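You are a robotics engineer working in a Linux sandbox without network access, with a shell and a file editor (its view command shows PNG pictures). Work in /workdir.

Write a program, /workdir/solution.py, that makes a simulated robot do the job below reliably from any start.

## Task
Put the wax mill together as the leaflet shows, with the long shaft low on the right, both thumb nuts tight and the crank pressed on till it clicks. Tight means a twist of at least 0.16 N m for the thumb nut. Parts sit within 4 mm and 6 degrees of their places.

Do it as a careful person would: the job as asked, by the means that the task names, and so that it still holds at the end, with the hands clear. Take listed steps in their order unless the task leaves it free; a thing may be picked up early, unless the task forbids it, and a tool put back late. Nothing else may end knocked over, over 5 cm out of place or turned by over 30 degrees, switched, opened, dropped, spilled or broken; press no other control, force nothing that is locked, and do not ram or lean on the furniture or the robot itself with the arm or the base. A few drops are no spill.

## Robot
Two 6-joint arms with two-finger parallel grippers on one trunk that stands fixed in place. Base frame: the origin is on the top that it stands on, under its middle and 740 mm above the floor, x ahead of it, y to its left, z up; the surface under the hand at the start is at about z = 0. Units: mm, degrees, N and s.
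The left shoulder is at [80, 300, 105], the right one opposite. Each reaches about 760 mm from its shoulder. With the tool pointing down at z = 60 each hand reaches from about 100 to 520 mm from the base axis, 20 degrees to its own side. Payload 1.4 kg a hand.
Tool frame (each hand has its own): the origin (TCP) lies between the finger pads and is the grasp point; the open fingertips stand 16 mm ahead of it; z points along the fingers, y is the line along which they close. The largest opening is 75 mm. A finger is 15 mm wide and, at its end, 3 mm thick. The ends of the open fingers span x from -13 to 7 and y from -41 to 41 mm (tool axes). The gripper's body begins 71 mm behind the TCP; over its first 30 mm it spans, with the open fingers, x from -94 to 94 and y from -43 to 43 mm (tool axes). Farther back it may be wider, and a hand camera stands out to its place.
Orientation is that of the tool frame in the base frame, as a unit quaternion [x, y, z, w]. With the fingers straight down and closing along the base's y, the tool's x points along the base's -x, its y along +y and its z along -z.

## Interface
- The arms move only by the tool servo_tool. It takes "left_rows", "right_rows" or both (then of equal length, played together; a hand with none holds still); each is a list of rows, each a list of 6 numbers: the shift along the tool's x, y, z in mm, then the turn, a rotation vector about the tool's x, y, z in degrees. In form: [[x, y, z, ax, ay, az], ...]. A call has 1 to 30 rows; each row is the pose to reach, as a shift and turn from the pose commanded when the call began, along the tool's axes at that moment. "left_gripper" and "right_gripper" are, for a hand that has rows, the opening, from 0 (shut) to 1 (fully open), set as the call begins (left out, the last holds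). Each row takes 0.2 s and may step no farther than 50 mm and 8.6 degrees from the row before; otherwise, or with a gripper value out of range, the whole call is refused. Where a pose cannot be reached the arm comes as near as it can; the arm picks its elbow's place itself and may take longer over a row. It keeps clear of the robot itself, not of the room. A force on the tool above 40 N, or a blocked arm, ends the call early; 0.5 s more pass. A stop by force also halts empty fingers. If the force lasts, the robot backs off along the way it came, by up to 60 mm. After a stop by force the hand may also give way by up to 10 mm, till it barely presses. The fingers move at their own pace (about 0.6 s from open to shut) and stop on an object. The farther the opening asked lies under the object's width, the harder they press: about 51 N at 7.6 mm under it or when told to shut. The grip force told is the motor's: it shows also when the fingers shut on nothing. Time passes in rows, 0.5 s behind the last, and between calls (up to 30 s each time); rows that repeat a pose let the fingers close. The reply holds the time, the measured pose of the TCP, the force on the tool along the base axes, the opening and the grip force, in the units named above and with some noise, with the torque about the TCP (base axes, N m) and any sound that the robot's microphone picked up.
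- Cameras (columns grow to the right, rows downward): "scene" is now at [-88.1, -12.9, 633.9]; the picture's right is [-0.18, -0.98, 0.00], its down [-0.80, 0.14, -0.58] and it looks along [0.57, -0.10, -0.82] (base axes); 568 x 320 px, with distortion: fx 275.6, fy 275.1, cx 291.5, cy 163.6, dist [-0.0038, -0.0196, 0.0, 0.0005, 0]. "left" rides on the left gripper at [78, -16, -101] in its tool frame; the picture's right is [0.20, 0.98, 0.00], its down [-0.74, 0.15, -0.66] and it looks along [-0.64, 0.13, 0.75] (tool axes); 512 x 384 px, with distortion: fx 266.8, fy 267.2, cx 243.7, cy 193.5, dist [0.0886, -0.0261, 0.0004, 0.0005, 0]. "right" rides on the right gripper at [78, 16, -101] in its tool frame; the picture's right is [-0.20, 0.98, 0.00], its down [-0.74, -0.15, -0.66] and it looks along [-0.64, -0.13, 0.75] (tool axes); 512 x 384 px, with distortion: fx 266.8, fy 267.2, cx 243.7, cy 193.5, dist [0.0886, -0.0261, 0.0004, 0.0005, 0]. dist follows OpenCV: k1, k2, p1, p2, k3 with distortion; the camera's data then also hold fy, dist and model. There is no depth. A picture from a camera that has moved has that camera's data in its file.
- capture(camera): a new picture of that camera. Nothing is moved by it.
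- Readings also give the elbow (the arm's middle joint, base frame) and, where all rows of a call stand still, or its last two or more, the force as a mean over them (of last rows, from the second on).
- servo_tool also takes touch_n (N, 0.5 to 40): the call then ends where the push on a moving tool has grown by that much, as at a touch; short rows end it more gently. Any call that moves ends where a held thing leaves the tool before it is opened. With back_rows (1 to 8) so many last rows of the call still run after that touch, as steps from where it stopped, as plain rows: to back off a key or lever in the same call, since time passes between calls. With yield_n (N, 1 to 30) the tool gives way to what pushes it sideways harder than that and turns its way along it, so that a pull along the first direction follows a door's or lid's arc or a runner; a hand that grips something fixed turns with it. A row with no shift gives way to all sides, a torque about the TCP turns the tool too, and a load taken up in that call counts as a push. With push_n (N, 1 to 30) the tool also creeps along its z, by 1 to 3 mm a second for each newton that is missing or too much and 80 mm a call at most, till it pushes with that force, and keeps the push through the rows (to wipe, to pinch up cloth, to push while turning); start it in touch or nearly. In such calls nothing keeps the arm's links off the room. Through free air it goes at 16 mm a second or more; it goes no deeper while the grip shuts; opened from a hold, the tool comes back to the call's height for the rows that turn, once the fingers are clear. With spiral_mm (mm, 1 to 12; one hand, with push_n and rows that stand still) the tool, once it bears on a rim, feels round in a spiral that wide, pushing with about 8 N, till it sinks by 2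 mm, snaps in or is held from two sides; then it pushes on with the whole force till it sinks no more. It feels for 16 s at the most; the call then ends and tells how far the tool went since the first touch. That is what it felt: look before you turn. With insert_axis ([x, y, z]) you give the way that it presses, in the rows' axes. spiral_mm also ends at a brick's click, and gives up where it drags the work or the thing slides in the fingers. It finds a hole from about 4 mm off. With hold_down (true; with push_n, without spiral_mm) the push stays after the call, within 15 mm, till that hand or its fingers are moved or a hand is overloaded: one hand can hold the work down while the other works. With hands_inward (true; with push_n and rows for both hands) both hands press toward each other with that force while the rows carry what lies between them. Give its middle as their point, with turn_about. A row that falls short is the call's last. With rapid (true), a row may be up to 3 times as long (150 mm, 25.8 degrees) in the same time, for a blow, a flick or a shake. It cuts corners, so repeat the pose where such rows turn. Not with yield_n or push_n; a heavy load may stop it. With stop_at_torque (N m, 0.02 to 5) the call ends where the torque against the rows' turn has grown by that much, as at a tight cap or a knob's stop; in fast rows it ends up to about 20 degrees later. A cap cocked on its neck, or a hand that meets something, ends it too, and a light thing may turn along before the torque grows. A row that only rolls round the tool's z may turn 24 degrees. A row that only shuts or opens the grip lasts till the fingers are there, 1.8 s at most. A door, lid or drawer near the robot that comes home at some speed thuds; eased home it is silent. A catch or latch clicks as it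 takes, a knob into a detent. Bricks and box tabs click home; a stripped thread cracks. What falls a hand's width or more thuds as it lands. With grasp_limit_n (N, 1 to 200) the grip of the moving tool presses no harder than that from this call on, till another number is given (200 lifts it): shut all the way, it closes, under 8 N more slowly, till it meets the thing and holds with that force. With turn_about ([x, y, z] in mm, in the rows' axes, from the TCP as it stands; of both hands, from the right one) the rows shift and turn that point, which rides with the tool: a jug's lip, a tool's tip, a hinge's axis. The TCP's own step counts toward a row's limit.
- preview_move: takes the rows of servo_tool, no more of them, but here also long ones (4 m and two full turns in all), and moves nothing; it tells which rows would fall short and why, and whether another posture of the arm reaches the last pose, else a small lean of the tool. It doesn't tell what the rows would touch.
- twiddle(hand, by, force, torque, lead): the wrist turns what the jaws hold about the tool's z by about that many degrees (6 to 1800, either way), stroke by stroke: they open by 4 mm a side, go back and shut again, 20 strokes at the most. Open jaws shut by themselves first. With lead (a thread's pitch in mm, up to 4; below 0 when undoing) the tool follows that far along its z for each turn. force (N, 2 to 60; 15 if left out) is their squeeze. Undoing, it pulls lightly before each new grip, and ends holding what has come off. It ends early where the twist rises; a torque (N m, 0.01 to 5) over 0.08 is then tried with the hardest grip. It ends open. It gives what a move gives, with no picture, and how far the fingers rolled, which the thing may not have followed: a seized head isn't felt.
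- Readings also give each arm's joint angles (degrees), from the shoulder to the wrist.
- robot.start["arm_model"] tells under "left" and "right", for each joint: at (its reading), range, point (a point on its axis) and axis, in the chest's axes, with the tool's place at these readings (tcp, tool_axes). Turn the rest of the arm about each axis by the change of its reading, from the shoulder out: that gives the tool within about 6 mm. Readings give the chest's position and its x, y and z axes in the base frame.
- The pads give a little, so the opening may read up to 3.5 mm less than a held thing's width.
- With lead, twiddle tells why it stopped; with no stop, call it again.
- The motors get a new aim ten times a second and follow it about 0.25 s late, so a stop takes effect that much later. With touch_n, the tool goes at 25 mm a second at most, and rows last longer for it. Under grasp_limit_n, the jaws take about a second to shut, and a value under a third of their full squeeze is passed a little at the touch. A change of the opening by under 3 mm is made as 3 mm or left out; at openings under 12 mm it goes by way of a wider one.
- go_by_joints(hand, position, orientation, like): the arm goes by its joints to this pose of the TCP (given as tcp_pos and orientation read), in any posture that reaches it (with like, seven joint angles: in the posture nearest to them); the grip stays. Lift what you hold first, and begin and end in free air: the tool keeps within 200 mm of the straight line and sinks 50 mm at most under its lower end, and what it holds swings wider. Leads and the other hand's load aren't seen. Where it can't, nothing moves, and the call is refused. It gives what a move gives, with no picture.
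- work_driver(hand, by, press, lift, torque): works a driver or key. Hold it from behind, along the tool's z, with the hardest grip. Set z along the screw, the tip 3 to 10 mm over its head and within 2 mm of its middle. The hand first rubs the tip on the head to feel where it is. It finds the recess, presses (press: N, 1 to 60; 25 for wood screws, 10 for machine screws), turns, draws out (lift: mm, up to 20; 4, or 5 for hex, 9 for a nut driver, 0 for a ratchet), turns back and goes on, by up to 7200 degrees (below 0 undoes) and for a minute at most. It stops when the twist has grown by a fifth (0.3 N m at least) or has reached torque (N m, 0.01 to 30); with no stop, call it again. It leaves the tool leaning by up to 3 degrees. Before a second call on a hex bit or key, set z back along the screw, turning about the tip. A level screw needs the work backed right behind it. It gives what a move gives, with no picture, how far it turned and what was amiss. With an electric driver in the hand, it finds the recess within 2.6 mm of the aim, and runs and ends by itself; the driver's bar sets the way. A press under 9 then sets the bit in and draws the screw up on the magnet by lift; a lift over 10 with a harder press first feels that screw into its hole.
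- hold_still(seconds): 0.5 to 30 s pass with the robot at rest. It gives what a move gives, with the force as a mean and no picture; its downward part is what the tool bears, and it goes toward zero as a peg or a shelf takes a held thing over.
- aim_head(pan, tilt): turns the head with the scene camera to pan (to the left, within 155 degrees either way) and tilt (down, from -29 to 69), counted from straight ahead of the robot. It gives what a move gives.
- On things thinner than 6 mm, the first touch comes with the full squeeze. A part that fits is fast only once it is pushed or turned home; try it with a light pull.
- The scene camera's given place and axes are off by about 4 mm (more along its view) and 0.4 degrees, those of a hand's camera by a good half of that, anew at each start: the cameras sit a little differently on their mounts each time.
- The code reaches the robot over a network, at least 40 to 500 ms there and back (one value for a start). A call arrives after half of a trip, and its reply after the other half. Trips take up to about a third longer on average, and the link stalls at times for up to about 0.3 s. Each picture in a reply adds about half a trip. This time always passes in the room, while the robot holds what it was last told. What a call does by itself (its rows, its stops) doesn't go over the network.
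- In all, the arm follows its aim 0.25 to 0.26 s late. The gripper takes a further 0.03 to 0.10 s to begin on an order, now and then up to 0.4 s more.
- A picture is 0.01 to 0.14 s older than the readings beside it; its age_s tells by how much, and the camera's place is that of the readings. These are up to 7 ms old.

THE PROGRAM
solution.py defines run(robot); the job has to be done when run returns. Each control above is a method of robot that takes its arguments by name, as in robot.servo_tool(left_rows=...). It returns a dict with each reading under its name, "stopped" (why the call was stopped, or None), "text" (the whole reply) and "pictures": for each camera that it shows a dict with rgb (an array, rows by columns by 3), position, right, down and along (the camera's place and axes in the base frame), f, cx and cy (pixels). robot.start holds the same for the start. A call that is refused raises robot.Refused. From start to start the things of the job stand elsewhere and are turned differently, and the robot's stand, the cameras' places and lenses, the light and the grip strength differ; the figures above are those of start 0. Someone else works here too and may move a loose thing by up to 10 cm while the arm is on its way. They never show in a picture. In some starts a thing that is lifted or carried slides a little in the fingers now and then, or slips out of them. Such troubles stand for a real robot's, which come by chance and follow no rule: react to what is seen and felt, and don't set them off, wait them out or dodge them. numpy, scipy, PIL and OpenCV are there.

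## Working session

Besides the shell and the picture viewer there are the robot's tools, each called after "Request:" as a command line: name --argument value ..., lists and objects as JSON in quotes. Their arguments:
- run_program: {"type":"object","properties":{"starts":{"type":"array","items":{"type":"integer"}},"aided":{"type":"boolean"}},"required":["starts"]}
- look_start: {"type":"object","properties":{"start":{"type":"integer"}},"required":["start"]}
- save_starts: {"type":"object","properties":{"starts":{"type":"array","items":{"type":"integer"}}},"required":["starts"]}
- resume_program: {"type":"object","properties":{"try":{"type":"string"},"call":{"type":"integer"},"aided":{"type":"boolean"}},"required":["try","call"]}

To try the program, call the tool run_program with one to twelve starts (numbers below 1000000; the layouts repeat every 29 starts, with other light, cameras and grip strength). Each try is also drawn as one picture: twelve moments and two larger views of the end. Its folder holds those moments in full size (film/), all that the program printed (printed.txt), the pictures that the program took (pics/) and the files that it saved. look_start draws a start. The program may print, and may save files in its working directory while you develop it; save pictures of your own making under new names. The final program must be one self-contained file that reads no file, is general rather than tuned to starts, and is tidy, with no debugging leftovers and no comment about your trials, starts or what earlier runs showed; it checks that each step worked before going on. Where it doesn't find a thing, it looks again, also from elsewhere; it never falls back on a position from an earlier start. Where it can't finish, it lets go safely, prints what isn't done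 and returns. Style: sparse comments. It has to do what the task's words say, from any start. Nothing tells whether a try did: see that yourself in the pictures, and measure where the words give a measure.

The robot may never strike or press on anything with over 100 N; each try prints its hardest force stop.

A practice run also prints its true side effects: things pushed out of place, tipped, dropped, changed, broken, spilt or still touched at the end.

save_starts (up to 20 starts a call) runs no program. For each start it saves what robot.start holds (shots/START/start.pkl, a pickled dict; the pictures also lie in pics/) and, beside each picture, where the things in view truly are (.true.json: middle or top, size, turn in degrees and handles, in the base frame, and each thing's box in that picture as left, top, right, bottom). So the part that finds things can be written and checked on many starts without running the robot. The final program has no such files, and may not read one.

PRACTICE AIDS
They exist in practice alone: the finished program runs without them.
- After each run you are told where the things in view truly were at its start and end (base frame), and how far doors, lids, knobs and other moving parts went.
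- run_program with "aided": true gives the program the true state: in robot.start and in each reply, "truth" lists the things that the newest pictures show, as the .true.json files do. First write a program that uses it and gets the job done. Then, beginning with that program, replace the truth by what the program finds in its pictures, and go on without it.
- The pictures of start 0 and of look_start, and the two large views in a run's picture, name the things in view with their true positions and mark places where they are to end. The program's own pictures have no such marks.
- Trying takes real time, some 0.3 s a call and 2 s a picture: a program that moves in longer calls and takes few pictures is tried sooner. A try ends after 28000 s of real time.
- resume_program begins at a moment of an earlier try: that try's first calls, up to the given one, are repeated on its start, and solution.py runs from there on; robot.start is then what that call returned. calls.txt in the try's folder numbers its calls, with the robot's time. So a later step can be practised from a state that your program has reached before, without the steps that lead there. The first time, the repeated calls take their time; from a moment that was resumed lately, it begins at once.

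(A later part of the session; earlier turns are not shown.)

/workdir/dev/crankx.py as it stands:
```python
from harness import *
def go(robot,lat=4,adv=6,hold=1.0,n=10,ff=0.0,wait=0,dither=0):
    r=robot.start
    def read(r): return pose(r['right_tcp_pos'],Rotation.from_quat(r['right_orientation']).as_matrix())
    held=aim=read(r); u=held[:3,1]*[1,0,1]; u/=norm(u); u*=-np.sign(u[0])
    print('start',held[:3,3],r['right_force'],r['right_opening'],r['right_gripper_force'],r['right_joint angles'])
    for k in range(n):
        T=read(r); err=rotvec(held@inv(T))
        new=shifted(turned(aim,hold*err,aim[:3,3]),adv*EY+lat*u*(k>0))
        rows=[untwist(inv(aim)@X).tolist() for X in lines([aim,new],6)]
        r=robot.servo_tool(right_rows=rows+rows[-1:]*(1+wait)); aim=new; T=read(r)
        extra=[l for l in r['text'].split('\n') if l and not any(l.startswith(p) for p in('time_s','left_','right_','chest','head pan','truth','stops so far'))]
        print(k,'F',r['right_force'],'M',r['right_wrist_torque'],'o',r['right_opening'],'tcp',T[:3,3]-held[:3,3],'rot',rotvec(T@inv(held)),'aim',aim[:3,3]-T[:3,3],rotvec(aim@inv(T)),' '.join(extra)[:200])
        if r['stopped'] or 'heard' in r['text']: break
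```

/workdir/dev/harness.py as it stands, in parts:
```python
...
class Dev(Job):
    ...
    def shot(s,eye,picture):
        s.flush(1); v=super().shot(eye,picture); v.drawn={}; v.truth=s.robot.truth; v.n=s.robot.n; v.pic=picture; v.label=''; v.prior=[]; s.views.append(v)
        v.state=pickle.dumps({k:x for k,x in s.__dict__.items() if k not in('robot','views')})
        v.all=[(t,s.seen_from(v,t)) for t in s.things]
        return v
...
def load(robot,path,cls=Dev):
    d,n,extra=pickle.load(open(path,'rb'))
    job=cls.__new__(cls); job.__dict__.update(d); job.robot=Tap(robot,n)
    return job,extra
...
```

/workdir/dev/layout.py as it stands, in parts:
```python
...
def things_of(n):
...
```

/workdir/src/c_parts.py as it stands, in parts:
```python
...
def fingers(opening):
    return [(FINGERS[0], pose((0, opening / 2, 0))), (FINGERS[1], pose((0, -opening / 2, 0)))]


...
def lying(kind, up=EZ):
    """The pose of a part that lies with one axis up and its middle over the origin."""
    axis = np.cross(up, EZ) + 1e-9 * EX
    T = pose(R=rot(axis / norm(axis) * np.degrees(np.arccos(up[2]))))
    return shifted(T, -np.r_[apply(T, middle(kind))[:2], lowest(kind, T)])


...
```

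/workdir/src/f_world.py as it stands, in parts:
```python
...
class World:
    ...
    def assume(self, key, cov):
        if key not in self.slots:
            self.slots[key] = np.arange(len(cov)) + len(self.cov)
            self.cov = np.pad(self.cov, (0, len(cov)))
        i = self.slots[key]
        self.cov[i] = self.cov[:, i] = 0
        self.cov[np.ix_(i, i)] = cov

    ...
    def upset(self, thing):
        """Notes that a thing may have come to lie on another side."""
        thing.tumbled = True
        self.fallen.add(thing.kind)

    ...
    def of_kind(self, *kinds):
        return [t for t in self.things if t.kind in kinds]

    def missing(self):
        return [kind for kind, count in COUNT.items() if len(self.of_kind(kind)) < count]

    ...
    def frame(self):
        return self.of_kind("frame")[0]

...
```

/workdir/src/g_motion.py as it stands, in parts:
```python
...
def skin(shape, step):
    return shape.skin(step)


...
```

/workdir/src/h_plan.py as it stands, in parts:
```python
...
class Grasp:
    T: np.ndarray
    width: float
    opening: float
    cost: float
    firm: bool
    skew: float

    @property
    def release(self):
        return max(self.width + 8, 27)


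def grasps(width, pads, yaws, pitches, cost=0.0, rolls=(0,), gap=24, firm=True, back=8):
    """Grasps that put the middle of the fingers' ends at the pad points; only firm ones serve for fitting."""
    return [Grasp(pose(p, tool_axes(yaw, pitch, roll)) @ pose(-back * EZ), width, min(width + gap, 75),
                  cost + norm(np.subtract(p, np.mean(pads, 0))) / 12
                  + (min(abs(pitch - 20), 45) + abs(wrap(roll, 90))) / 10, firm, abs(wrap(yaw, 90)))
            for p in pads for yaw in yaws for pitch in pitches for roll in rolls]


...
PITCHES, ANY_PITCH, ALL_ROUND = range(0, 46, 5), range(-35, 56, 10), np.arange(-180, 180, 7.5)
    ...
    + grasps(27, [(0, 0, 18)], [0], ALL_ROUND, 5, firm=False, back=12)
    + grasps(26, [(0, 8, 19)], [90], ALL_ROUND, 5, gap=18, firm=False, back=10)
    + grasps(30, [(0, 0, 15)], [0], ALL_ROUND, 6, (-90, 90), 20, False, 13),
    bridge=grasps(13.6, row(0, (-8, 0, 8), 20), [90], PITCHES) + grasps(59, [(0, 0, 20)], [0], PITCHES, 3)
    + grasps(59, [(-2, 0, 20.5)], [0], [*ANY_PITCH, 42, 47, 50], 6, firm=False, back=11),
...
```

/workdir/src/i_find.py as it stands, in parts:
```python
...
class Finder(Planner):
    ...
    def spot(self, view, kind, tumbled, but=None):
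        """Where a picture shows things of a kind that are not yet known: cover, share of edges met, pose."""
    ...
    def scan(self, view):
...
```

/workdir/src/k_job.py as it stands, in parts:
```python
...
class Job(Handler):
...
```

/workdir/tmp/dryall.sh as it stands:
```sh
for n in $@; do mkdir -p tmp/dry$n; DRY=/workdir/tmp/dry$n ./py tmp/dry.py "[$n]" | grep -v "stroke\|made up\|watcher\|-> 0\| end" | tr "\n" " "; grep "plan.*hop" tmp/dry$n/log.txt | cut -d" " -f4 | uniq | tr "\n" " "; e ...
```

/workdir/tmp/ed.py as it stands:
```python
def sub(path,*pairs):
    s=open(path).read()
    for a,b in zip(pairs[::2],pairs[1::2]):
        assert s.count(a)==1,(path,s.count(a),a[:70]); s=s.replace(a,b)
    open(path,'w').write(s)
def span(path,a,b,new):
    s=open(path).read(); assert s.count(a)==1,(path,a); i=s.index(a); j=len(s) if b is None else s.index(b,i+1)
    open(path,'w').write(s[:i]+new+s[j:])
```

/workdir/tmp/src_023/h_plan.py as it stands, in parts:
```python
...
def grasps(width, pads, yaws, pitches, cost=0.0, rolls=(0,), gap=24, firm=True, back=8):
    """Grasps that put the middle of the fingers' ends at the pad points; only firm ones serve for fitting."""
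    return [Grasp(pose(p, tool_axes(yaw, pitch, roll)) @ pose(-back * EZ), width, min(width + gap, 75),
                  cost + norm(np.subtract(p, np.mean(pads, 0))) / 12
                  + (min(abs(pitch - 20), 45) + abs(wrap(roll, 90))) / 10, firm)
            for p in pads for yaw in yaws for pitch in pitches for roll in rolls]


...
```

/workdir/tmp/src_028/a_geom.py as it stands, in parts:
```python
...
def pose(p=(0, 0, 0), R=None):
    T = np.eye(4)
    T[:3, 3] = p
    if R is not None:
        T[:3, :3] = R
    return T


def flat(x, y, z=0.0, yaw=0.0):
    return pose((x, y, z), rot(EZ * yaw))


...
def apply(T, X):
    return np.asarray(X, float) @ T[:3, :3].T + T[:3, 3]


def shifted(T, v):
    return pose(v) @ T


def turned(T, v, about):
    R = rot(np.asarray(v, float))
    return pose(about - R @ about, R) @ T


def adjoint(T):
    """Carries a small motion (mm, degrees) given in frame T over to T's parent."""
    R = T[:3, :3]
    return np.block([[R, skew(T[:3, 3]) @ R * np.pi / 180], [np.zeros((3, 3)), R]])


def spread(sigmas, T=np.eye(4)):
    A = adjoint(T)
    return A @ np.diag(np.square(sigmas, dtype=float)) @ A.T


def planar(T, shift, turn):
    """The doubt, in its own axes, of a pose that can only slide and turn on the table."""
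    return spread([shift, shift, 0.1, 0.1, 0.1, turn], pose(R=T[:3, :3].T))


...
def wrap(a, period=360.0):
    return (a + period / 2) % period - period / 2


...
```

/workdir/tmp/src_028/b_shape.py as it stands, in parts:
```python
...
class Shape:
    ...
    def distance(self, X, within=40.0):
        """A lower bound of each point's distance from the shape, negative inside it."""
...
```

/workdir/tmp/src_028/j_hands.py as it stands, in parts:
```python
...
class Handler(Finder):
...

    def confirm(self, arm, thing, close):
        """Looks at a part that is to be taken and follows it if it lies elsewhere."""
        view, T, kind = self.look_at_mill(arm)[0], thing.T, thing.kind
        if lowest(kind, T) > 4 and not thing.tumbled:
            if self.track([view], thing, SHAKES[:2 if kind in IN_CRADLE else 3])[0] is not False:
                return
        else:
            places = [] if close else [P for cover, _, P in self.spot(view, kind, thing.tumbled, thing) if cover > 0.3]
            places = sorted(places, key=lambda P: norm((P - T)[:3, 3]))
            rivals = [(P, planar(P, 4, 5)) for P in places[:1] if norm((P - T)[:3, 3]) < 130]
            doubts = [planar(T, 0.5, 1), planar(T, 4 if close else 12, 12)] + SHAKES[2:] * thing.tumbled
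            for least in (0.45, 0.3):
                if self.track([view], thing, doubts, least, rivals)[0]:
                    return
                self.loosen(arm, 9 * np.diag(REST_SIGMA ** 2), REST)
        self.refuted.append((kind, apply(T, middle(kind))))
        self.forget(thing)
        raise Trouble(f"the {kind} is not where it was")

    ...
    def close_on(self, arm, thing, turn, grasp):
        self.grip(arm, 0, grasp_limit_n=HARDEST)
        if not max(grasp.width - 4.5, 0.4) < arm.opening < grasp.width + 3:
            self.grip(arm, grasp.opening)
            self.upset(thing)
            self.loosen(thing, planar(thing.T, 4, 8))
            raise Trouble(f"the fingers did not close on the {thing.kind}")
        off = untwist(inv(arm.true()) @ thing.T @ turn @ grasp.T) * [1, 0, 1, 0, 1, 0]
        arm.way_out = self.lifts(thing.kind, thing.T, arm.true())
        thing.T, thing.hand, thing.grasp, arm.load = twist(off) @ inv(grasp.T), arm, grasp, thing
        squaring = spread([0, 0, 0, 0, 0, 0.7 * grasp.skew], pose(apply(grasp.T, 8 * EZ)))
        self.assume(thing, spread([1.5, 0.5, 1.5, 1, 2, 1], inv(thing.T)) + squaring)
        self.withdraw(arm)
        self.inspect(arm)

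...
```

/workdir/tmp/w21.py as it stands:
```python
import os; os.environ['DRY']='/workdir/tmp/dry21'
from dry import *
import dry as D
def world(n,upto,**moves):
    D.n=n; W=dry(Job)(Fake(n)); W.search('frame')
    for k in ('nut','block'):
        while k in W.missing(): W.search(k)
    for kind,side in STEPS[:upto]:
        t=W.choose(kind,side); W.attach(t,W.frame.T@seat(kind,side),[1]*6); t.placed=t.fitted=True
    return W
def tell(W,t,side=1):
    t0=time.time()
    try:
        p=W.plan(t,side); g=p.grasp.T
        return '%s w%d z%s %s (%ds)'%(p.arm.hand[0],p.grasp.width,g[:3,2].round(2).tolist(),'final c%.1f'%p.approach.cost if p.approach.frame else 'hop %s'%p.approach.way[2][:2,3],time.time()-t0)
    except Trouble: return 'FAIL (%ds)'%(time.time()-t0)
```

```bash
cd /workdir && cat dev/harness.py
```

```text
import sys, os, pickle, time, traceback, glob
sys.path[:0]=['/workdir/src','/workdir/dev','/workdir/tmp']
import importlib
from k_job import *
import k_job
from viz import overlay, truth_pose
np.set_printoptions(linewidth=200,suppress=True,precision=1)
from viz import NAMED
NAME={id(v):k for k,v in NAMED.items()}
def _named(k): return NAMED[k]
Shape.__reduce__=lambda s:(_named,(NAME[id(s)],))
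STOP_AT=float(open('/workdir/tmp/stop_at').read()) if 'DRY' not in os.environ else 1e12
T0=time.time()
class Tap:
    limit=2200
    def __init__(s,robot,n=0):
        s.robot=robot; s.start=robot.start; s.Refused=robot.Refused; s.n=n; s.t=robot.start['time_s']; s.truth=robot.start.get('truth'); s.out=open('calls.log','w')
    def __getattr__(s,name):
        def f(**k):
            if s.t>s.limit or time.time()>STOP_AT: raise TimeoutError
            try: r=getattr(s.robot,name)(**k)
            except s.Refused as e:
                print('REFUSED',name,e); raise
            s.n+=1; s.t=r.get('time_s',s.t); s.truth=r.get('truth',s.truth); s.last=r
            h=[h for h in HANDS if h+'_rows' in k or k.get('hand')==h]
            line='%d %.1f %s '%(s.n,s.t,name)+' '.join('%s=%s'%(a,len(b) if a.endswith('rows') and a!='back_rows' else np.round(b,2) if not isinstance(b,str) else b) for a,b in k.items())
            for x in h: line+=' | %s F%s M%s o%.1f g%.0f'%(r[x+'_tcp_pos'],r[x+'_force'],r[x+'_wrist_torque'],r[x+'_opening'],r[x+'_gripper_force'])
            extra=[l for l in r['text'].split('\n') if l and 'joints allow' not in l and not any(l.startswith(p) for p in('time_s','left_','right_','chest','head pan','truth','stops so far'))]
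            s.out.write(line+' '+' '.join(extra)[:400]+'\n'); s.out.flush()
            if (r.get('stopped') and 'stop_at_torque' not in k) or 'heard' in r['text']: print('  !',s.n,' '.join(extra)[:110])
            return r
        return f
class Dev(Job):
    views=None; tracking=False; verbose=True; side=1; step=0
    def log(s,*a):
        with open('log.txt','a') as f: print(*a,file=f)
    def say(s,*a): s.log('[%d %.0fs]'%(s.robot.n,s.robot.t),*a)
    def tell(s,*a): s.say(*a); print('[%d %.0fs]'%(s.robot.n,s.robot.t),*a,flush=True)
    def flush(s,keep=0):
        s.views=s.views or []
        while len(s.views)>keep:
            v=s.views.pop(0); os.makedirs('ov',exist_ok=True)
            pickle.dump(dict(pic=v.pic,eye=v.eye.hand,items=[(t.kind,T) for t,T in v.drawn.items()],others=[(t.kind,T) for t,T in v.all],white=s.white.get(v.eye),truth=v.truth,state=v.state,label=v.label,prior=v.prior),open('ov/%04d.pkl'%v.n,'wb'))
    def shot(s,eye,picture):
        s.flush(1); v=super().shot(eye,picture); v.drawn={}; v.truth=s.robot.truth; v.n=s.robot.n; v.pic=picture; v.label=''; v.prior=[]; s.views.append(v)
        v.state=pickle.dumps({k:x for k,x in s.__dict__.items() if k not in('robot','views')})
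        v.all=[(t,s.seen_from(v,t)) for t in s.things]
        return v
    def match(s,view,thing,others=None):
        m=super().match(view,thing,others); m['thing']=thing; m['view']=view
        m['T0']=s.seen_from(view,thing)
        if thing is not s.trial and m['length']>0:
            view.prior.append((thing.kind,m['T0'],m['before'],m['share'],[(NAME[id(a)],T) for a,T in (s.in_view(view,thing) if others is None else others) if id(a) in NAME]))
            if m['length']>0: view.label+=' %s%d'%(thing.kind[:3],100*m['share'])
        return m
    def accept(s,m):
        super().accept(m); v=m['view']; t=m['thing']
        v.drawn[t]=s.seen_from(v,t)
        if s.verbose and not s.tracking: s.log('    %d %s %s sh%.2f len%d d%s sd%s'%(v.n,v.eye.hand[0],t.kind,m['share'],m['length'],m['d'],np.sqrt(np.diag(m['after']))))
    def add(s,kind,T,view):
        n=len(s.things); super().add(kind,T,view); s.say('add',kind,T[:2,3],round(yaw_of(T)),'up',T[2,:3],len(s.things)>n)
    def plan(s,thing,side,**k):
        p=super().plan(thing,side,**k); g=p.grasp.T; w=p.approach.way[2]
        s.say('plan',thing.kind,p.arm.hand,'w',p.grasp.width,'pad',apply(g,8*EZ),'z',g[:3,2].round(2).tolist(),'final c%.1f'%p.approach.cost if p.approach.frame else 'hop %s'%w[:2,3])
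        return p
    def inspect(s,arm,*a,**k):
        t=arm.load; r=super().inspect(arm,*a,**k); P=inv(s.frame.T)@s.place(t)
        s.say('held',t.kind,'at',P[:3,3],'miss',s.miss(t,s.side)[3:],'TRUE',s.true_of(t)); return r
    def true_of(s,t):
        tr=s.robot.truth
        if not tr: return ''
        tr=tr['things'] if isinstance(tr,dict) else tr
        c=apply(s.place(t),(t.shape.low+t.shape.high)/2)
        near=[x for x in tr if truth_pose(x)[0]==t.kind]
        if not near: return '-'
        x=min(near,key=lambda x:norm(c-x['centre'])); F=s.frame.T[:3,3]; F0=np.array([round((F[0]+2)/50)*50-2,round(F[1]/50)*50,0])
        return '%s yaw %s tilt %s err %s'%(np.array(x['centre'])-F0,x['yaw'],x['tilt'],(c-F)-(np.array(x['centre'])-F0))
    def track(s,views,t,*a,**k):
        s.tracking=True; T0=t.T; r=super().track(views,t,*a,**k); s.tracking=False
        views=[v for v in views if v]
        for v in views:
            if any(r): v.drawn[t]=s.seen_from(v,t)
        s.log('    %d track %s %s'%(s.robot.n,t.kind,r),*['%s:%s'%(v.eye.hand[0],'/'.join('%d'%(100*p[3]) for p in v.prior if p[0]==t.kind)) for v in views],'moved',untwist(inv(T0)@t.T))
        if not t.hand and t.placed: s.say('check',t.kind,r,s.miss(t,s.side),'TRUE',s.true_of(t))
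        return r
    def route(s,arm,goal,opening):
        t0=time.process_time(); w=super().route(arm,goal,opening)
        if arm.load:
            P=forward(arm.base,joint_lines(w,12))[0]@arm.load.T; z=np.array([lowest(arm.load.kind,T) for T in P]); d=norm(np.diff(P[:,:3,3],axis=0),axis=1)
            s.say('route',arm.load.kind,'low' if len(w)>4 else 'SWAY','len %.0f high %.0f max %.0f minx %.0f t %.1f'%(d.sum(),d[z[1:]>75].sum(),z.max(),P[:,0,3].min(),time.process_time()-t0))
        return w
    def post_watch(s,t,ap):
        super().post_watch(t,ap); o=s.other(t.hand); C=o.true()@o.mount
        s.say('watch',o.watching,o.hand,C[:3,3]-s.frame.T[:3,3],C[:3,2].round(2).tolist())
        if not o.watching: s.tell('no watcher for',t.kind)
    def turn_nut(s,arm,t,height,firm,slow):
        r=super().turn_nut(arm,t,height,firm,slow); d=arm.true()[:3,3]-t.T[:3,3]; M=arm.torque[2]+np.cross(d,arm.force)[2]/1000
        s.say('slow '*bool(slow)+'stroke h%.1f firm %.2f angle %.0f M %.2f g%.0f'%(height,firm,s.stroke_angle(t),M,arm.squeeze),r); return r
    def wind(s,t,arm,way):
        s.say('wind',arm.hand,'spin %.0f'%s.spin(t),len(way),'z',way[1][:3,2].round(2).tolist(),way[-1][:3,2].round(2).tolist()); super().wind(t,arm,way)
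    def wring(s,arm,t):
        n=s.robot.n; super().wring(arm,t); s.tell('wrung',s.robot.n-n,'M %.2f angle %.0f'%(arm.torque[2],s.stroke_angle(t)))
    def hang(s,t,*a):
        b=s.spin(t); super().hang(t,*a); s.tell('hung %.0f -> %.0f'%(b,s.spin(t)))
    def report(s,e): s.tell('TROUBLE',e,[f.name for f in traceback.extract_tb(e.__traceback__)][2:][-4:])
    def bring(s,thing,approach): super().bring(thing,approach); s.checkpoint('at_%s%d'%(thing.kind,s.side),thing=thing,approach=approach)
    def checkpoint(s,name,**extra):
        s.flush(); d={k:v for k,v in s.__dict__.items() if k!='robot'}
        pickle.dump((d,s.robot.n,dict(extra,step=s.step)),open('ck_%s.pkl'%name,'wb')); s.say('CHECKPOINT',name)
def load(robot,path,cls=Dev):
    d,n,extra=pickle.load(open(path,'rb'))
    job=cls.__new__(cls); job.__dict__.update(d); job.robot=Tap(robot,n)
    return job,extra
def main(robot,resume=None,steps=STEPS,then=None,cls=Dev,first=None):
    job=None
    try:
        if resume:
            job,extra=load(robot,resume,cls); start=extra['step']
            if first: first(job,extra); start+=1
        else:
            job=cls(Tap(robot)); start=0
            if not job.persist(job.survey): return
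            if job.missing(): job.tell('missing',job.missing())
        for i in range(start,len(steps)):
            job.step=i; job.checkpoint(str(i)); job.side=steps[i][1]; job.say('STEP',steps[i])
            if not job.persist(job.fit,*steps[i]): job.tell('GAVE UP',steps[i]); break
            t=min((t for t in job.of_kind(steps[i][0]) if t.fitted),key=lambda t:norm(job.miss(t,job.side)[:3]))
            job.say('miss',t.kind,job.miss(t,job.side))
        job.checkpoint('end')
        if then: then(job)
        job.persist(lambda:[job.park(a) for a in job.arms])
    except Trouble as e: print('TROUBLE',e,[f.name for f in traceback.extract_tb(e.__traceback__)][1:])
    except Exception: traceback.print_exc(file=sys.stdout,limit=-3)
    if job: job.flush(); job.tell('end',time.strftime('%H:%M',time.gmtime(T0)),time.strftime('%H:%M',time.gmtime()),'cpu %.0f'%time.process_time())

def replay(run,n):
    """world state before picture n of a run, and that picture's view"""
    d=pickle.load(open('/workdir/runs/%s/ov/%04d.pkl'%(run,n),'rb'))
    W=Job.__new__(Job); W.__dict__.update(pickle.loads(d['state']))
    eye=W.head if d['eye']=='scene' else W.arms[HANDS.index(d['eye'])]
    return W,W.shot(eye,d['pic']),d

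def which(robot,*paths):
    """the checkpoint whose readings match those that the program starts with"""
    def err(p):
        d=pickle.load(open(p,'rb'))[0]
        return sum(norm(a.read[:3,3]-robot.start[a.hand+'_tcp_pos']) for a in d['arms'])
    ps=[q for p in paths for q in glob.glob('/workdir/runs/'+p)]
    p=min(ps,key=err); print('resume',p[14:],round(err(p),1)); return p
def start_number(robot):
    def err(p): return norm(np.subtract(pickle.load(open(p,'rb'))['pictures']['scene']['position'],robot.start['pictures']['scene']['position']))
    p=min(glob.glob('/workdir/shots/*/start.pkl'),key=err)
    return int(p.split('/')[-2]) if err(p)<.3 else None
```

```bash
cd /workdir && cat dev/layout.py | head -30; cat > tmp/e.py <<'E'
from ed import *
sub('src/h_plan.py',"""    + grasps(26, [(0, 8, 19)], [90], ALL_ROUND, 5, gap=18, firm=False, back=10)
""","""    + grasps(26, [(0, 8, 19)], [90], ALL_ROUND, 5, gap=18, firm=False, back=10)
    + grasps(27, [(0, 0, 18)], [0, 90], ALL_ROUND[::2], 8, (-15, 15), 20, False, 12)
""","""    firm: bool
    skew: float
""","""    firm: bool
""","""/ 10, firm, abs(wrap(yaw, 90)))""","""/ 10, firm)""")
sub('src/j_hands.py',"""        squaring = spread([0, 0, 0, 0, 0, 0.7 * grasp.skew], pose(apply(grasp.T, 8 * EZ)))
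        self.assume(thing, spread([1.5, 0.5, 1.5, 1, 2, 1], inv(thing.T)) + squaring)
""","""        # A part that is gripped askew may turn square to the fingers.
        closing = grasp.T[:3, 1]
        skewed = np.degrees(np.cross(closing, np.round(closing))) * (thing.kind != "crank")
        squaring = adjoint(pose(apply(grasp.T, 8 * EZ)))[:, 3:] @ skewed
        self.assume(thing, spread([1.5, 0.5, 1.5, 1, 2, 1], inv(thing.T)) + np.outer(squaring, squaring) / 2)
""","""            places = [] if close else [P for cover, _, P in self.spot(view, kind, thing.tumbled, thing) if cover > 0.3]
            places = sorted(places, key=lambda P: norm((P - T)[:3, 3]))
            rivals = [(P, planar(P, 4, 5)) for P in places[:1] if norm((P - T)[:3, 3]) < 130]
""","""            rivals = [] if close else self.nearest_sighting(view, thing)
            if kind == "block" and not thing.tumbled and any(norm((P - T)[:3, 3]) > 15 for P, _ in rivals):
                self.upset(thing)
                rivals = self.nearest_sighting(view, thing)
""","""    def confirm(self, arm, thing, close):
""","""    def nearest_sighting(self, view, thing):
        places = [P for cover, _, P in self.spot(view, thing.kind, thing.tumbled, thing) if cover > 0.3]
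        places = sorted(places, key=lambda P: norm((P - thing.T)[:3, 3]))
        return [(P, planar(P, 4, 5)) for P in places[:1] if norm((P - thing.T)[:3, 3]) < 130]

    def confirm(self, arm, thing, close):
""")
E
./py tmp/e.py; grep -n "skew" src/*.py | grep -v a_geom
cat > tmp/reg.py <<'E'
import os; os.environ['DRY']='/workdir/tmp/dry'
from layout import *
from harness import *
import json,sys
class R:
    Refused=Exception
    def __init__(s,n): s.start=pickle.load(open(f'/workdir/shots/{n}/start.pkl','rb'))
def pic(path):
    j=json.load(open(path[:-4]+'.json')); j['rgb']=cv2.imread(path)[...,::-1].copy(); return j
for n in eval(sys.argv[1]):
    W=Job(R(n)); t0=time.time(); truth=things_of(n)
    ps=sorted(glob.glob(f'/workdir/runs/02*_start{n}/pics/0*_scene.png'))
    ps=[p for p in ps if '/000_' not in p and p.split('/')[3]==ps[-1].split('/')[3]][:1]
    W.scan(W.shot(W.head,pic(ps[0]) if ps else W.robot.start['pictures']['scene']))
    out=[]
    for t in W.things:
        e=min([norm((T-t.T)[:2,3]) for k,T in truth if k==t.kind] or [999])
        if e>14: out.append('%s:%d'%(t.kind,e))
    print(n,'run' if ps else 'start','found',len(W.things),'leaflet' if W.of_kind('leaflet') else 'NOLEAF','missing',W.missing(),'off',out,'%ds'%(time.time()-t0),flush=True)
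E
./py tmp/reg.py "[21,22,993]"
```

```text
from viz import *
import glob
def things_of(n):
    seen={}
    for f in sorted(glob.glob(f'/workdir/shots/{n}/pics/*.true.json')):
        for t in json.load(open(f))['things']: seen[(t['name'],tuple(t['centre']))]=t
    out=[truth_pose(t) for t in seen.values()]
    s=[T for k,T in out if k=='short']; l=[T for k,T in out if k=='long']
    a=45*(n%29==21); R=flat(0,0,0,a)[:2,:2]
    c=s[0][:2,3]-R@[45,0] if s else l[0][:2,3]+R@[45,0]
    return out+[('cradle',flat(*c,0,a)),('frame',flat(*(c+R@[35,-290]),0,a))]
class Still:
    class Refused(Exception): pass
    def __init__(s,n): s.start=pickle.load(open(f'/workdir/shots/{n}/start.pkl','rb'))
src/j_hands.py:106:        # A part that is gripped askew may turn square to the fingers.
src/j_hands.py:108:        skewed = np.degrees(np.cross(closing, np.round(closing))) * (thing.kind != "crank")
src/j_hands.py:109:        squaring = adjoint(pose(apply(grasp.T, 8 * EZ)))[:, 3:] @ skewed
21 start found 10 leaflet missing ['block', 'nut'] off ['leaflet:15'] 6s
22 run found 10 leaflet missing ['block', 'nut'] off ['leaflet:20'] 6s
993 run found 11 leaflet missing ['block', 'nut'] off ['leaflet:19'] 5s
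```

```bash
cd /workdir && cat > tmp/mcb.py <<'E'
from w21 import *
rng=np.random.default_rng(2); fails=[]; N=0; T=[]
for n in (993,0,5,12):
    W=world(n,3); t=W.of_kind('block')[0]; F=W.frame.T
    for i in range(40):
        while True:
            up=(EX,EY,-EZ)[i%5//2]; x,y=rng.uniform(-190,190),rng.uniform(-330,200)
            P=F@flat(x,y,0,rng.uniform(0,360))@lying('block',up); X=apply(P,skin(t.shape,10))
            if min([o.shape.distance(apply(inv(o.T),X)).min() for o in W.things if o is not t]+[s.distance(apply(inv(Q),X)).min() for s,Q in W.fixtures])>18: break
        W.lay(t,P,1,1); t.tumbled=True; t0=time.time(); r=tell(W,t); N+=1; T.append(time.time()-t0)
        if r.startswith('FAIL'): fails.append((n,round(x),round(y),i%5//2))
print(len(fails),'of',N,fails,'mean %.1f max %.0f'%(np.mean(T),max(T)))
E
echo $(( $(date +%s) + 30000 )) > tmp/stop_at
nohup sh -c 'bash tmp/dryall.sh 21 0 1 7 18 9 5 12 3 16' > tmp/d1.txt 2>&1 &
nohup sh -c './py tmp/reg.py "[20,21,22,23,24,27,29,30,31,32,33,34,35,36,38,39,40,41,42,43,44,45,47,48,50,79,108,993]"; ./py tmp/mcb.py' > tmp/d2.txt 2>&1 &
sleep 1
```

```text
(no output)
```

Request:
resume_program --try "028_start995" --call 571

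```text
start 995: the program ran to its end; ended at 1109 s after 6 calls; force stops 0; side effects: wm crank is still touched; picture: runs/031_start995/film.png
truly, at the start (base frame, mm): copper trough middle [510.0, 120.0, 23.0], turned -29.0 degrees; long shaft roller middle [268.0, 225.0, 30.0], turned 90.0 degrees; short shaft roller middle [358.0, 240.0, 30.0], turned -90.0 degrees; bearing block middle [134.0, -179.0, 15.0], turned 162.0 degrees; bearing block middle [416.0, -220.0, 15.0], turned 72.0 degrees; bridge plate middle [418.0, -538.0, 14.0], turned -141.0 degrees; feed board middle [536.0, -27.0, 6.0], turned -15.0 degrees; thumb nut middle [357.0, -408.0, 9.0], turned -84.0 degrees; thumb nut middle [156.0, -447.0, 9.0], turned 12.0 degrees; mill crank middle [366.0, -316.0, 13.0], turned -9.0 degrees; leaflet middle [666.0, -338.0, 133.0], turned -92.0 degrees
truly, at the end (base frame, mm): copper trough middle [347.0, -50.0, 35.0], turned -90.0 degrees; long shaft roller middle [348.0, -64.0, 90.0], turned -180.0 degrees; short shaft roller middle [348.0, -49.0, 134.0], turned 180.0 degrees; bridge plate middle [348.0, -49.0, 186.0], turned -90.0 degrees; feed board middle [280.0, -51.0, 108.0], turned 90.0 degrees; thumb nut middle [372.0, 21.0, 189.0], turned -45.0 degrees; mill crank middle [378.0, -180.0, 92.0], turned 1.0 degrees; leaflet middle [666.0, -338.0, 133.0], turned -92.0 degrees
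start [ 404.6 -187.5  111.5] [1.7, -1.4, 1.5] 24.8 55.1 [6.0, 2.5, 0.0, 110.7, 46.5, 49.1, -83.1]
0 F [0.6, -9.5, 5.2] M [0.26, 0.42, 0.66] o 24.8 tcp [-0.1  1.6 -0.8] rot [-0.9 -0.1 -0.1] aim [0.1 4.4 0.8] [0.9 0.1 0.1] right joints allow a turn about the tool's z of: [210.0, -30.0]
1 F [0.6, -12.3, 10.9] M [0.14, 0.65, 0.7] o 24.8 tcp [-0.6  2.6 -1.2] rot [-1.5 -1.1 -0.3] aim [-3.3  9.4  0.1] [2.4 1.3 0.4] right joints allow a turn about the tool's z of: [210.0, -30.0]
2 F [-1.7, -15.8, 11.1] M [0.14, 0.63, 0.88] o 24.8 tcp [-0.9  3.3 -2.4] rot [-1.5 -1.2 -0.5] aim [-6.8 14.7  0.2] [3.9 2.5 0.9] right joints allow a turn about the tool's z of: [210.0, -30.0]
3 F [0.7, -17.2, 12.3] M [0.15, 0.6, 0.8] o 25.1 tcp [-0.8  4.2 -4.9] rot [-1.9 -1.  -0.7] aim [-10.8  19.8   1.7] [5.8 3.4 1.6] right joints allow a turn about the tool's z of: [210.0, -30.0]
4 F [-0.1, -20.7, 13.4] M [0.15, 0.75, 1.02] o 25.4 tcp [-0.3  4.9 -7.6] rot [-1.5 -0.8 -0.6] aim [-15.1  25.1   3.3] [7.3 4.3 2.2] right joints allow a turn about the tool's z of: [210.0, -30.0]
5 F [3.2, -21.5, 12.4] M [0.12, 0.68, 0.92] o 25.4 tcp [  0.3   7.1 -10.4] rot [-1.4 -1.  -0.5] aim [-19.6  28.9   5. ] [8.6 5.3 2.7] right joints allow a turn about the tool's z of: [210.0, -40.0] heard: snap
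```

```bash
cd /workdir && cat tmp/d1.txt tmp/d2.txt | cut -c1-260; cat > solution.py <<'E'
import sys; sys.path[:0]=['/workdir/dev']
from crankx import *
def run(robot): go(robot,lat=7,hold=0.0)
E
sed -i "s/' '.join(extra)\[:200\]/' '.join(l for l in extra if 'joints allow' not in l)[:200]/" dev/crankx.py
```

```text
start 21 [334 486s] TROUBLE the crank does not hang down ['hang', 'hang'] [337 495s] TROUBLE the crank does not hang down ['hang', 'hang'] [339 496s] TROUBLE the crank does not hang down ['hang', 'hang'] [341 497s] TROUBLE the crank does not hang down ['hang',
start 0 20 s 
start 1 36 s trough nut 
start 7 29 s block 
start 18 34 s block nut 
start 9 28 s board 
start 5 24 s block 
start 12 39 s trough long block 
start 3 37 s trough block 
start 16 25 s nut 
Traceback (most recent call last):
  File "/workdir/tmp/reg.py", line 11, in <module>
    W=Job(R(n)); t0=time.time(); truth=things_of(n)
          ~^^^
  File "/workdir/tmp/reg.py", line 7, in __init__
    def __init__(s,n): s.start=pickle.load(open(f'/workdir/shots/{n}/start.pkl','rb'))
                                           ~~~~^^^^^^^^^^^^^^^^^^^^^^^^^^^^^^^^^^^^^^
FileNotFoundError: [Errno 2] No such file or directory: '/workdir/shots/20/start.pkl'
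made up nut
made up nut
1 of 160 [(993, 133, 12, 0)] mean 1.4 max 6
```

Request:
resume_program --try "028_start995" --call 571

```text
start 995: the program ran to its end; ended at 1113 s after 10 calls; force stops 0; side effects: wm crank is still touched; wm bridge is still touched; picture: runs/032_start995/film.png
truly, at the start (base frame, mm): copper trough middle [510.0, 120.0, 23.0], turned -29.0 degrees; long shaft roller middle [268.0, 225.0, 30.0], turned 90.0 degrees; short shaft roller middle [358.0, 240.0, 30.0], turned -90.0 degrees; bearing block middle [134.0, -179.0, 15.0], turned 162.0 degrees; bearing block middle [416.0, -220.0, 15.0], turned 72.0 degrees; bridge plate middle [418.0, -538.0, 14.0], turned -141.0 degrees; feed board middle [536.0, -27.0, 6.0], turned -15.0 degrees; thumb nut middle [357.0, -408.0, 9.0], turned -84.0 degrees; thumb nut middle [156.0, -447.0, 9.0], turned 12.0 degrees; mill crank middle [366.0, -316.0, 13.0], turned -9.0 degrees; leaflet middle [666.0, -338.0, 133.0], turned -92.0 degrees
truly, at the end (base frame, mm): long shaft roller middle [348.0, -64.0, 90.0], turned 180.0 degrees; short shaft roller middle [348.0, -49.0, 134.0], turned 180.0 degrees; bearing block middle [348.0, -121.0, 156.0], turned 90.0 degrees; bridge plate middle [347.0, -49.0, 185.0], turned -90.0 degrees; feed board middle [280.0, -51.0, 108.0], turned 90.0 degrees; thumb nut middle [372.0, 21.0, 189.0], turned -45.0 degrees; thumb nut middle [324.0, -121.0, 189.0], turned 20.0 degrees; mill crank middle [376.0, -182.0, 95.0], turned 0.0 degrees; leaflet middle [666.0, -338.0, 133.0], turned -92.0 degrees
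start [ 404.6 -187.5  111.5] [1.7, -1.4, 1.5] 24.8 55.1 [6.0, 2.5, 0.0, 110.7, 46.5, 49.1, -83.1]
0 F [1.0, -9.5, 5.2] M [0.3, 0.39, 0.64] o 24.8 tcp [-0.1  1.6 -0.7] rot [-0.9 -0.1  0. ] aim [0.1 4.4 0.7] [ 0.9  0.1 -0. ] 
1 F [1.0, -12.3, 10.8] M [0.17, 0.67, 0.74] o 24.8 tcp [-1.   2.7 -0.8] rot [-2.4 -1.9 -0.6] aim [-5.7  9.3 -1.1] [2.4 1.9 0.6] 
2 F [0.8, -14.1, 8.9] M [0.13, 0.57, 0.66] o 25.1 tcp [-1.6  3.6 -1.8] rot [-4.  -3.7 -1.2] aim [-11.9  14.4  -2. ] [4.  3.7 1.2] 
3 F [3.4, -15.7, 10.7] M [0.06, 0.58, 0.7] o 25.1 tcp [-1.6  4.5 -4.1] rot [-5.7 -5.1 -1.8] aim [-18.6  19.5  -1.6] [5.7 5.1 1.8] 
4 F [3.8, -17.5, 10.1] M [0.09, 0.56, 0.74] o 25.4 tcp [-2.3  5.6 -4.7] rot [-7.1 -6.7 -2.4] aim [-24.7  24.4  -2.8] [7.1 6.7 2.4] 
5 F [7.0, -21.4, 10.4] M [0.63, 0.69, 1.1] o 25.4 tcp [-2.8  6.6 -5.8] rot [-8.5 -8.4 -3.1] aim [-30.9  29.4  -3.6] [8.5 8.4 3.1] 
6 F [8.7, -27.8, 12.1] M [1.51, 1.1, 1.76] o 25.4 tcp [-3.5  7.1 -5.7] rot [-8.5 -8.8 -3.2] aim [-36.9  34.9  -5.6] [8.5 8.8 3.2] right hand out of reach, approached as far as the arm can: row 2 (row 2: the arm would meet the other arm; short by 7.0 mm and 0.0 degrees)
7 F [8.0, -28.8, 12.1] M [1.49, 1.08, 1.73] o 25.4 tcp [-3.5  7.2 -5.7] rot [-8.4 -8.8 -3.2] aim [-43.7  40.8  -7.5] [8.4 8.8 3.2] right hand out of reach, approached as far as the arm can: row 1 (row 1: the arm would meet the other arm; short by 5.0 mm and 0.0 degrees)
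8 F [8.2, -28.6, 12.7] M [1.44, 1.09, 1.69] o 25.4 tcp [-3.5  7.1 -5.7] rot [-8.4 -8.8 -3.2] aim [-50.4  46.9  -9.4] [8.4 8.8 3.2] right hand out of reach, approached as far as the arm can: row 1 (row 1: the arm would meet the other arm; short by 4.0 mm and 0.0 degrees)
9 F [8.3, -28.6, 11.1] M [1.44, 1.18, 1.67] o 25.4 tcp [-3.5  7.1 -5.7] rot [-8.4 -8.8 -3.2] aim [-57.2  52.9 -11.3] [8.4 8.8 3.2] right hand out of reach, approached as far as the arm can: row 1 (row 1: the arm would meet the other arm; short by 5.0 mm and 0.0 degrees)
```

```bash
cd /workdir && cat > tmp/e.py <<'E'
from ed import *
sub('dev/crankx.py',"""        new=shifted(turned(aim,hold*err,aim[:3,3]),adv*EY+lat*u*(k>0))
""","""        t=np.cross(u,EY)
        new=shifted(turned(aim,hold*err,aim[:3,3]),adv*EY+lat*u*(k>0)+ff*t*((held-T)[:3,3]@t))
""")
E
./py tmp/e.py; cat > solution.py <<'E'
import sys; sys.path[:0]=['/workdir/dev']
from crankx import *
def run(robot): go(robot,lat=2,hold=1.0,ff=0.8)
E
nohup sh -c './py tmp/reg.py "[21,22,23,24,27,29,30,31,32,33,34,35,36,38,39,40,41,42,43,44,45,47,48,50,79,108,993]"' > tmp/d2.txt 2>&1 &
grep -n "wind\|hung\|plan crank\|TROUBLE" tmp/dry21/log.txt | cut -c1-170 | head
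```

```text
127:[294 443s] plan crank right w 26 pad [ 57.7 -40.9   1.6] z [0.0, -0.57, -0.82] hop [ 442.6 -343.9]
129:[299 451s] plan crank right w 26 pad [ 57.7 -40.    2.9] z [0.0, -0.57, -0.82] hop [ 442.6 -343.9]
132:[305 460s] plan crank right w 26 pad [ 57.7 -50.    0. ] z [0.0, -0.34, -0.94] final c3.3
134:[310 465s] plan crank right w 26 pad [ 57.7 -49.5   1.4] z [0.0, -0.34, -0.94] final c3.3
143:[334 486s] TROUBLE the crank does not hang down ['hang', 'hang']
144:[337 495s] TROUBLE the crank does not hang down ['hang', 'hang']
145:[339 496s] TROUBLE the crank does not hang down ['hang', 'hang']
146:[341 497s] TROUBLE the crank does not hang down ['hang', 'hang']
147:[343 498s] TROUBLE the crank does not hang down ['hang', 'hang']
148:[345 499s] TROUBLE the crank does not hang down ['hang', 'hang']
```

Request:
resume_program --try "028_start995" --call 571

```text
start 995: the program ran to its end; ended at 1110 s after 7 calls; force stops 0; side effects: wm crank is still touched; picture: runs/033_start995/film.png
truly, at the start (base frame, mm): copper trough middle [510.0, 120.0, 23.0], turned -29.0 degrees; long shaft roller middle [268.0, 225.0, 30.0], turned 90.0 degrees; short shaft roller middle [358.0, 240.0, 30.0], turned -90.0 degrees; bearing block middle [134.0, -179.0, 15.0], turned 162.0 degrees; bearing block middle [416.0, -220.0, 15.0], turned 72.0 degrees; bridge plate middle [418.0, -538.0, 14.0], turned -141.0 degrees; feed board middle [536.0, -27.0, 6.0], turned -15.0 degrees; thumb nut middle [357.0, -408.0, 9.0], turned -84.0 degrees; thumb nut middle [156.0, -447.0, 9.0], turned 12.0 degrees; mill crank middle [366.0, -316.0, 13.0], turned -9.0 degrees; leaflet middle [666.0, -338.0, 133.0], turned -92.0 degrees
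truly, at the end (base frame, mm): long shaft roller middle [348.0, -64.0, 90.0], turned -180.0 degrees; short shaft roller middle [348.0, -49.0, 134.0], turned 180.0 degrees; bearing block middle [348.0, -121.0, 157.0], turned 90.0 degrees; bridge plate middle [347.0, -49.0, 186.0], turned -90.0 degrees; feed board middle [280.0, -51.0, 108.0], turned 90.0 degrees; thumb nut middle [372.0, 21.0, 189.0], turned -45.0 degrees; thumb nut middle [324.0, -121.0, 189.0], turned 20.0 degrees; mill crank middle [377.0, -180.0, 95.0], turned 0.0 degrees; leaflet middle [666.0, -338.0, 133.0], turned -92.0 degrees
start [ 404.6 -187.5  111.5] [1.7, -1.4, 1.5] 24.8 55.1 [6.0, 2.5, 0.0, 110.7, 46.5, 49.1, -83.1]
0 F [1.0, -9.5, 5.1] M [0.3, 0.39, 0.64] o 24.8 tcp [-0.1  1.6 -0.7] rot [-0.9 -0.1  0. ] aim [0.1 4.4 0.7] [ 0.9  0.1 -0. ] 
1 F [0.0, -11.7, 10.2] M [0.12, 0.62, 0.7] o 24.8 tcp [-0.5  2.6 -1. ] rot [-1.7 -0.8 -0.4] aim [-1.6  9.4  1. ] [2.6 0.8 0.3] 
2 F [0.1, -15.2, 11.4] M [0.08, 0.7, 0.85] o 24.8 tcp [-0.6  3.2 -2.4] rot [-1.7 -0.9 -0.6] aim [-3.6 14.8  2.5] [4.3 1.7 0.9] 
3 F [-2.2, -17.3, 10.4] M [0.16, 0.59, 0.96] o 25.1 tcp [-0.6  4.  -3.2] rot [-1.8 -0.3 -0.4] aim [-6.  20.   4.4] [6.1 2.  1.3] 
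4 F [1.9, -18.8, 11.0] M [-0.04, 0.63, 0.96] o 25.1 tcp [-0.7  4.5 -3.6] rot [-1.5 -0.8 -0.8] aim [-8.4 25.5  6.5] [7.6 2.7 2.1] 
5 F [2.3, -22.1, 9.8] M [0.1, 0.59, 0.93] o 25.1 tcp [-0.6  5.6 -4.4] rot [-1.5 -0.3 -0.7] aim [-11.1  30.4   9.3] [9.2 3.  2.7] 
6 F [-0.5, -23.3, 6.9] M [0.06, 0.44, 0.98] o 25.4 tcp [-0.5  7.4 -4.1] rot [-1.6 -0.5 -0.8] aim [-14.1  34.6  11.6] [10.7  3.6  3.5] heard: snap
```

```bash
cd /workdir; cat tmp/d2.txt
```

```text
21 start found 10 leaflet missing ['block', 'nut'] off ['leaflet:15'] 7s
22 run found 10 leaflet missing ['block', 'nut'] off ['leaflet:20'] 8s
23 run found 10 leaflet missing ['cradle', 'long', 'short'] off [] 8s
24 run found 10 leaflet missing ['block', 'nut'] off ['leaflet:16'] 6s
27 run found 10 NOLEAF missing ['nut'] off [] 7s
29 run found 11 leaflet missing ['nut'] off ['leaflet:17'] 8s
30 run found 11 leaflet missing ['block', 'nut'] off ['leaflet:14'] 7s
31 run found 10 leaflet missing ['trough', 'block', 'nut'] off ['leaflet:46'] 8s
32 run found 9 NOLEAF missing ['block', 'nut'] off [] 8s
33 run found 10 NOLEAF missing ['bridge', 'nut'] off [] 6s
34 run found 12 leaflet missing ['nut'] off ['leaflet:14'] 8s
35 run found 9 NOLEAF missing ['bridge', 'nut'] off [] 8s
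36 run found 11 leaflet missing ['block', 'nut'] off [] 10s
38 run found 9 NOLEAF missing ['bridge', 'nut'] off [] 6s
39 run found 10 NOLEAF missing ['block', 'nut'] off [] 6s
40 run found 13 leaflet missing [] off [] 7s
41 run found 13 leaflet missing [] off [] 5s
42 run found 11 NOLEAF missing ['nut'] off [] 6s
43 run found 12 leaflet missing ['trough'] off [] 6s
44 run found 12 leaflet missing ['nut'] off ['leaflet:14'] 6s
45 run found 10 NOLEAF missing ['crank', 'nut'] off [] 11s
47 run found 12 leaflet missing ['nut'] off [] 5s
48 run found 11 NOLEAF missing ['nut'] off [] 7s
50 start found 10 leaflet missing ['block', 'nut'] off [] 6s
79 start found 11 leaflet missing ['block', 'nut'] off ['leaflet:18'] 7s
108 start found 11 leaflet missing ['block', 'nut'] off ['leaflet:18'] 7s
993 run found 11 leaflet missing ['block', 'nut'] off ['leaflet:19'] 8s
```

```bash
cd /workdir; sed 's#^from harness import \*#import sys; sys.path.insert(0,"/workdir/tmp/src_028"); [sys.modules.pop(m,0) for m in list(sys.modules) if m[:2] in ("a_","b_","c_","d_","e_","f_","g_","h_","i_","j_","k_")]; from k_job import *#' tmp/reg.py > tmp/reg0.py; (./py tmp/reg0.py "[23,27,31,32,33]" &  ./py tmp/reg0.py "[35,38,39,42,45,48]"; wait); ./py - <<'E'
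import sys; sys.path[:0]=['/workdir/dev','/workdir/src']
from layout import *
for n in list(range(0,20))+[21,22,23,24,27]:
    th=things_of(n); F=[T for k,T in th if k=='frame'][0]; L=[T for k,T in th if k=='leaflet']
    print(n,[(np.linalg.inv(F)@T)[:2,3].round().tolist() for T in L],end='; ')
E
```

```text
35 run found 9 NOLEAF missing ['bridge', 'nut'] off [] 9s
23 run found 10 leaflet missing ['cradle', 'long', 'short'] off [] 11s
38 run found 9 NOLEAF missing ['bridge', 'nut'] off [] 5s
27 run found 10 NOLEAF missing ['nut'] off [] 6s
39 run found 10 NOLEAF missing ['block', 'nut'] off [] 8s
31 run found 10 leaflet missing ['trough', 'block', 'nut'] off ['leaflet:51'] 7s
42 run found 11 NOLEAF missing ['nut'] off [] 7s
32 run found 10 NOLEAF missing ['block', 'nut'] off ['nut:418'] 8s
45 run found 10 NOLEAF missing ['crank', 'nut'] off [] 9s
33 run found 10 NOLEAF missing ['bridge', 'nut'] off [] 7s
48 run found 11 NOLEAF missing ['nut'] off [] 8s
0 [[286.0, -221.0]]; 1 [[296.0, -262.0]]; 2 [[283.0, -193.0]]; 3 [[276.0, -354.0]]; 4 [[245.0, -338.0]]; 5 [[304.0, -241.0]]; 6 [[304.0, -292.0]]; 7 [[310.0, -304.0]]; 8 [[314.0, -285.0]]; 9 [[318.0, -288.0]]; 10 [[230.0, -322.0]]; 11 [[297.0, -243.0]]; 12 [[281.0, -285.0]]; 13 [[319.0, -303.0]]; 14 [[277.0, -241.0]]; 15 [[299.0, -296.0]]; 16 [[319.0, -309.0]]; 17 [[305.0, -229.0]]; 18 [[276.0, -289.0]]; 19 [[314.0, -299.0]]; 21 [[295.0, -244.0]]; 22 [[291.0, -305.0]]; 23 [[228.0, -365.0]]; 24 [[325.0, -161.0]]; 27 [[320.0, -269.0]]; 
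```

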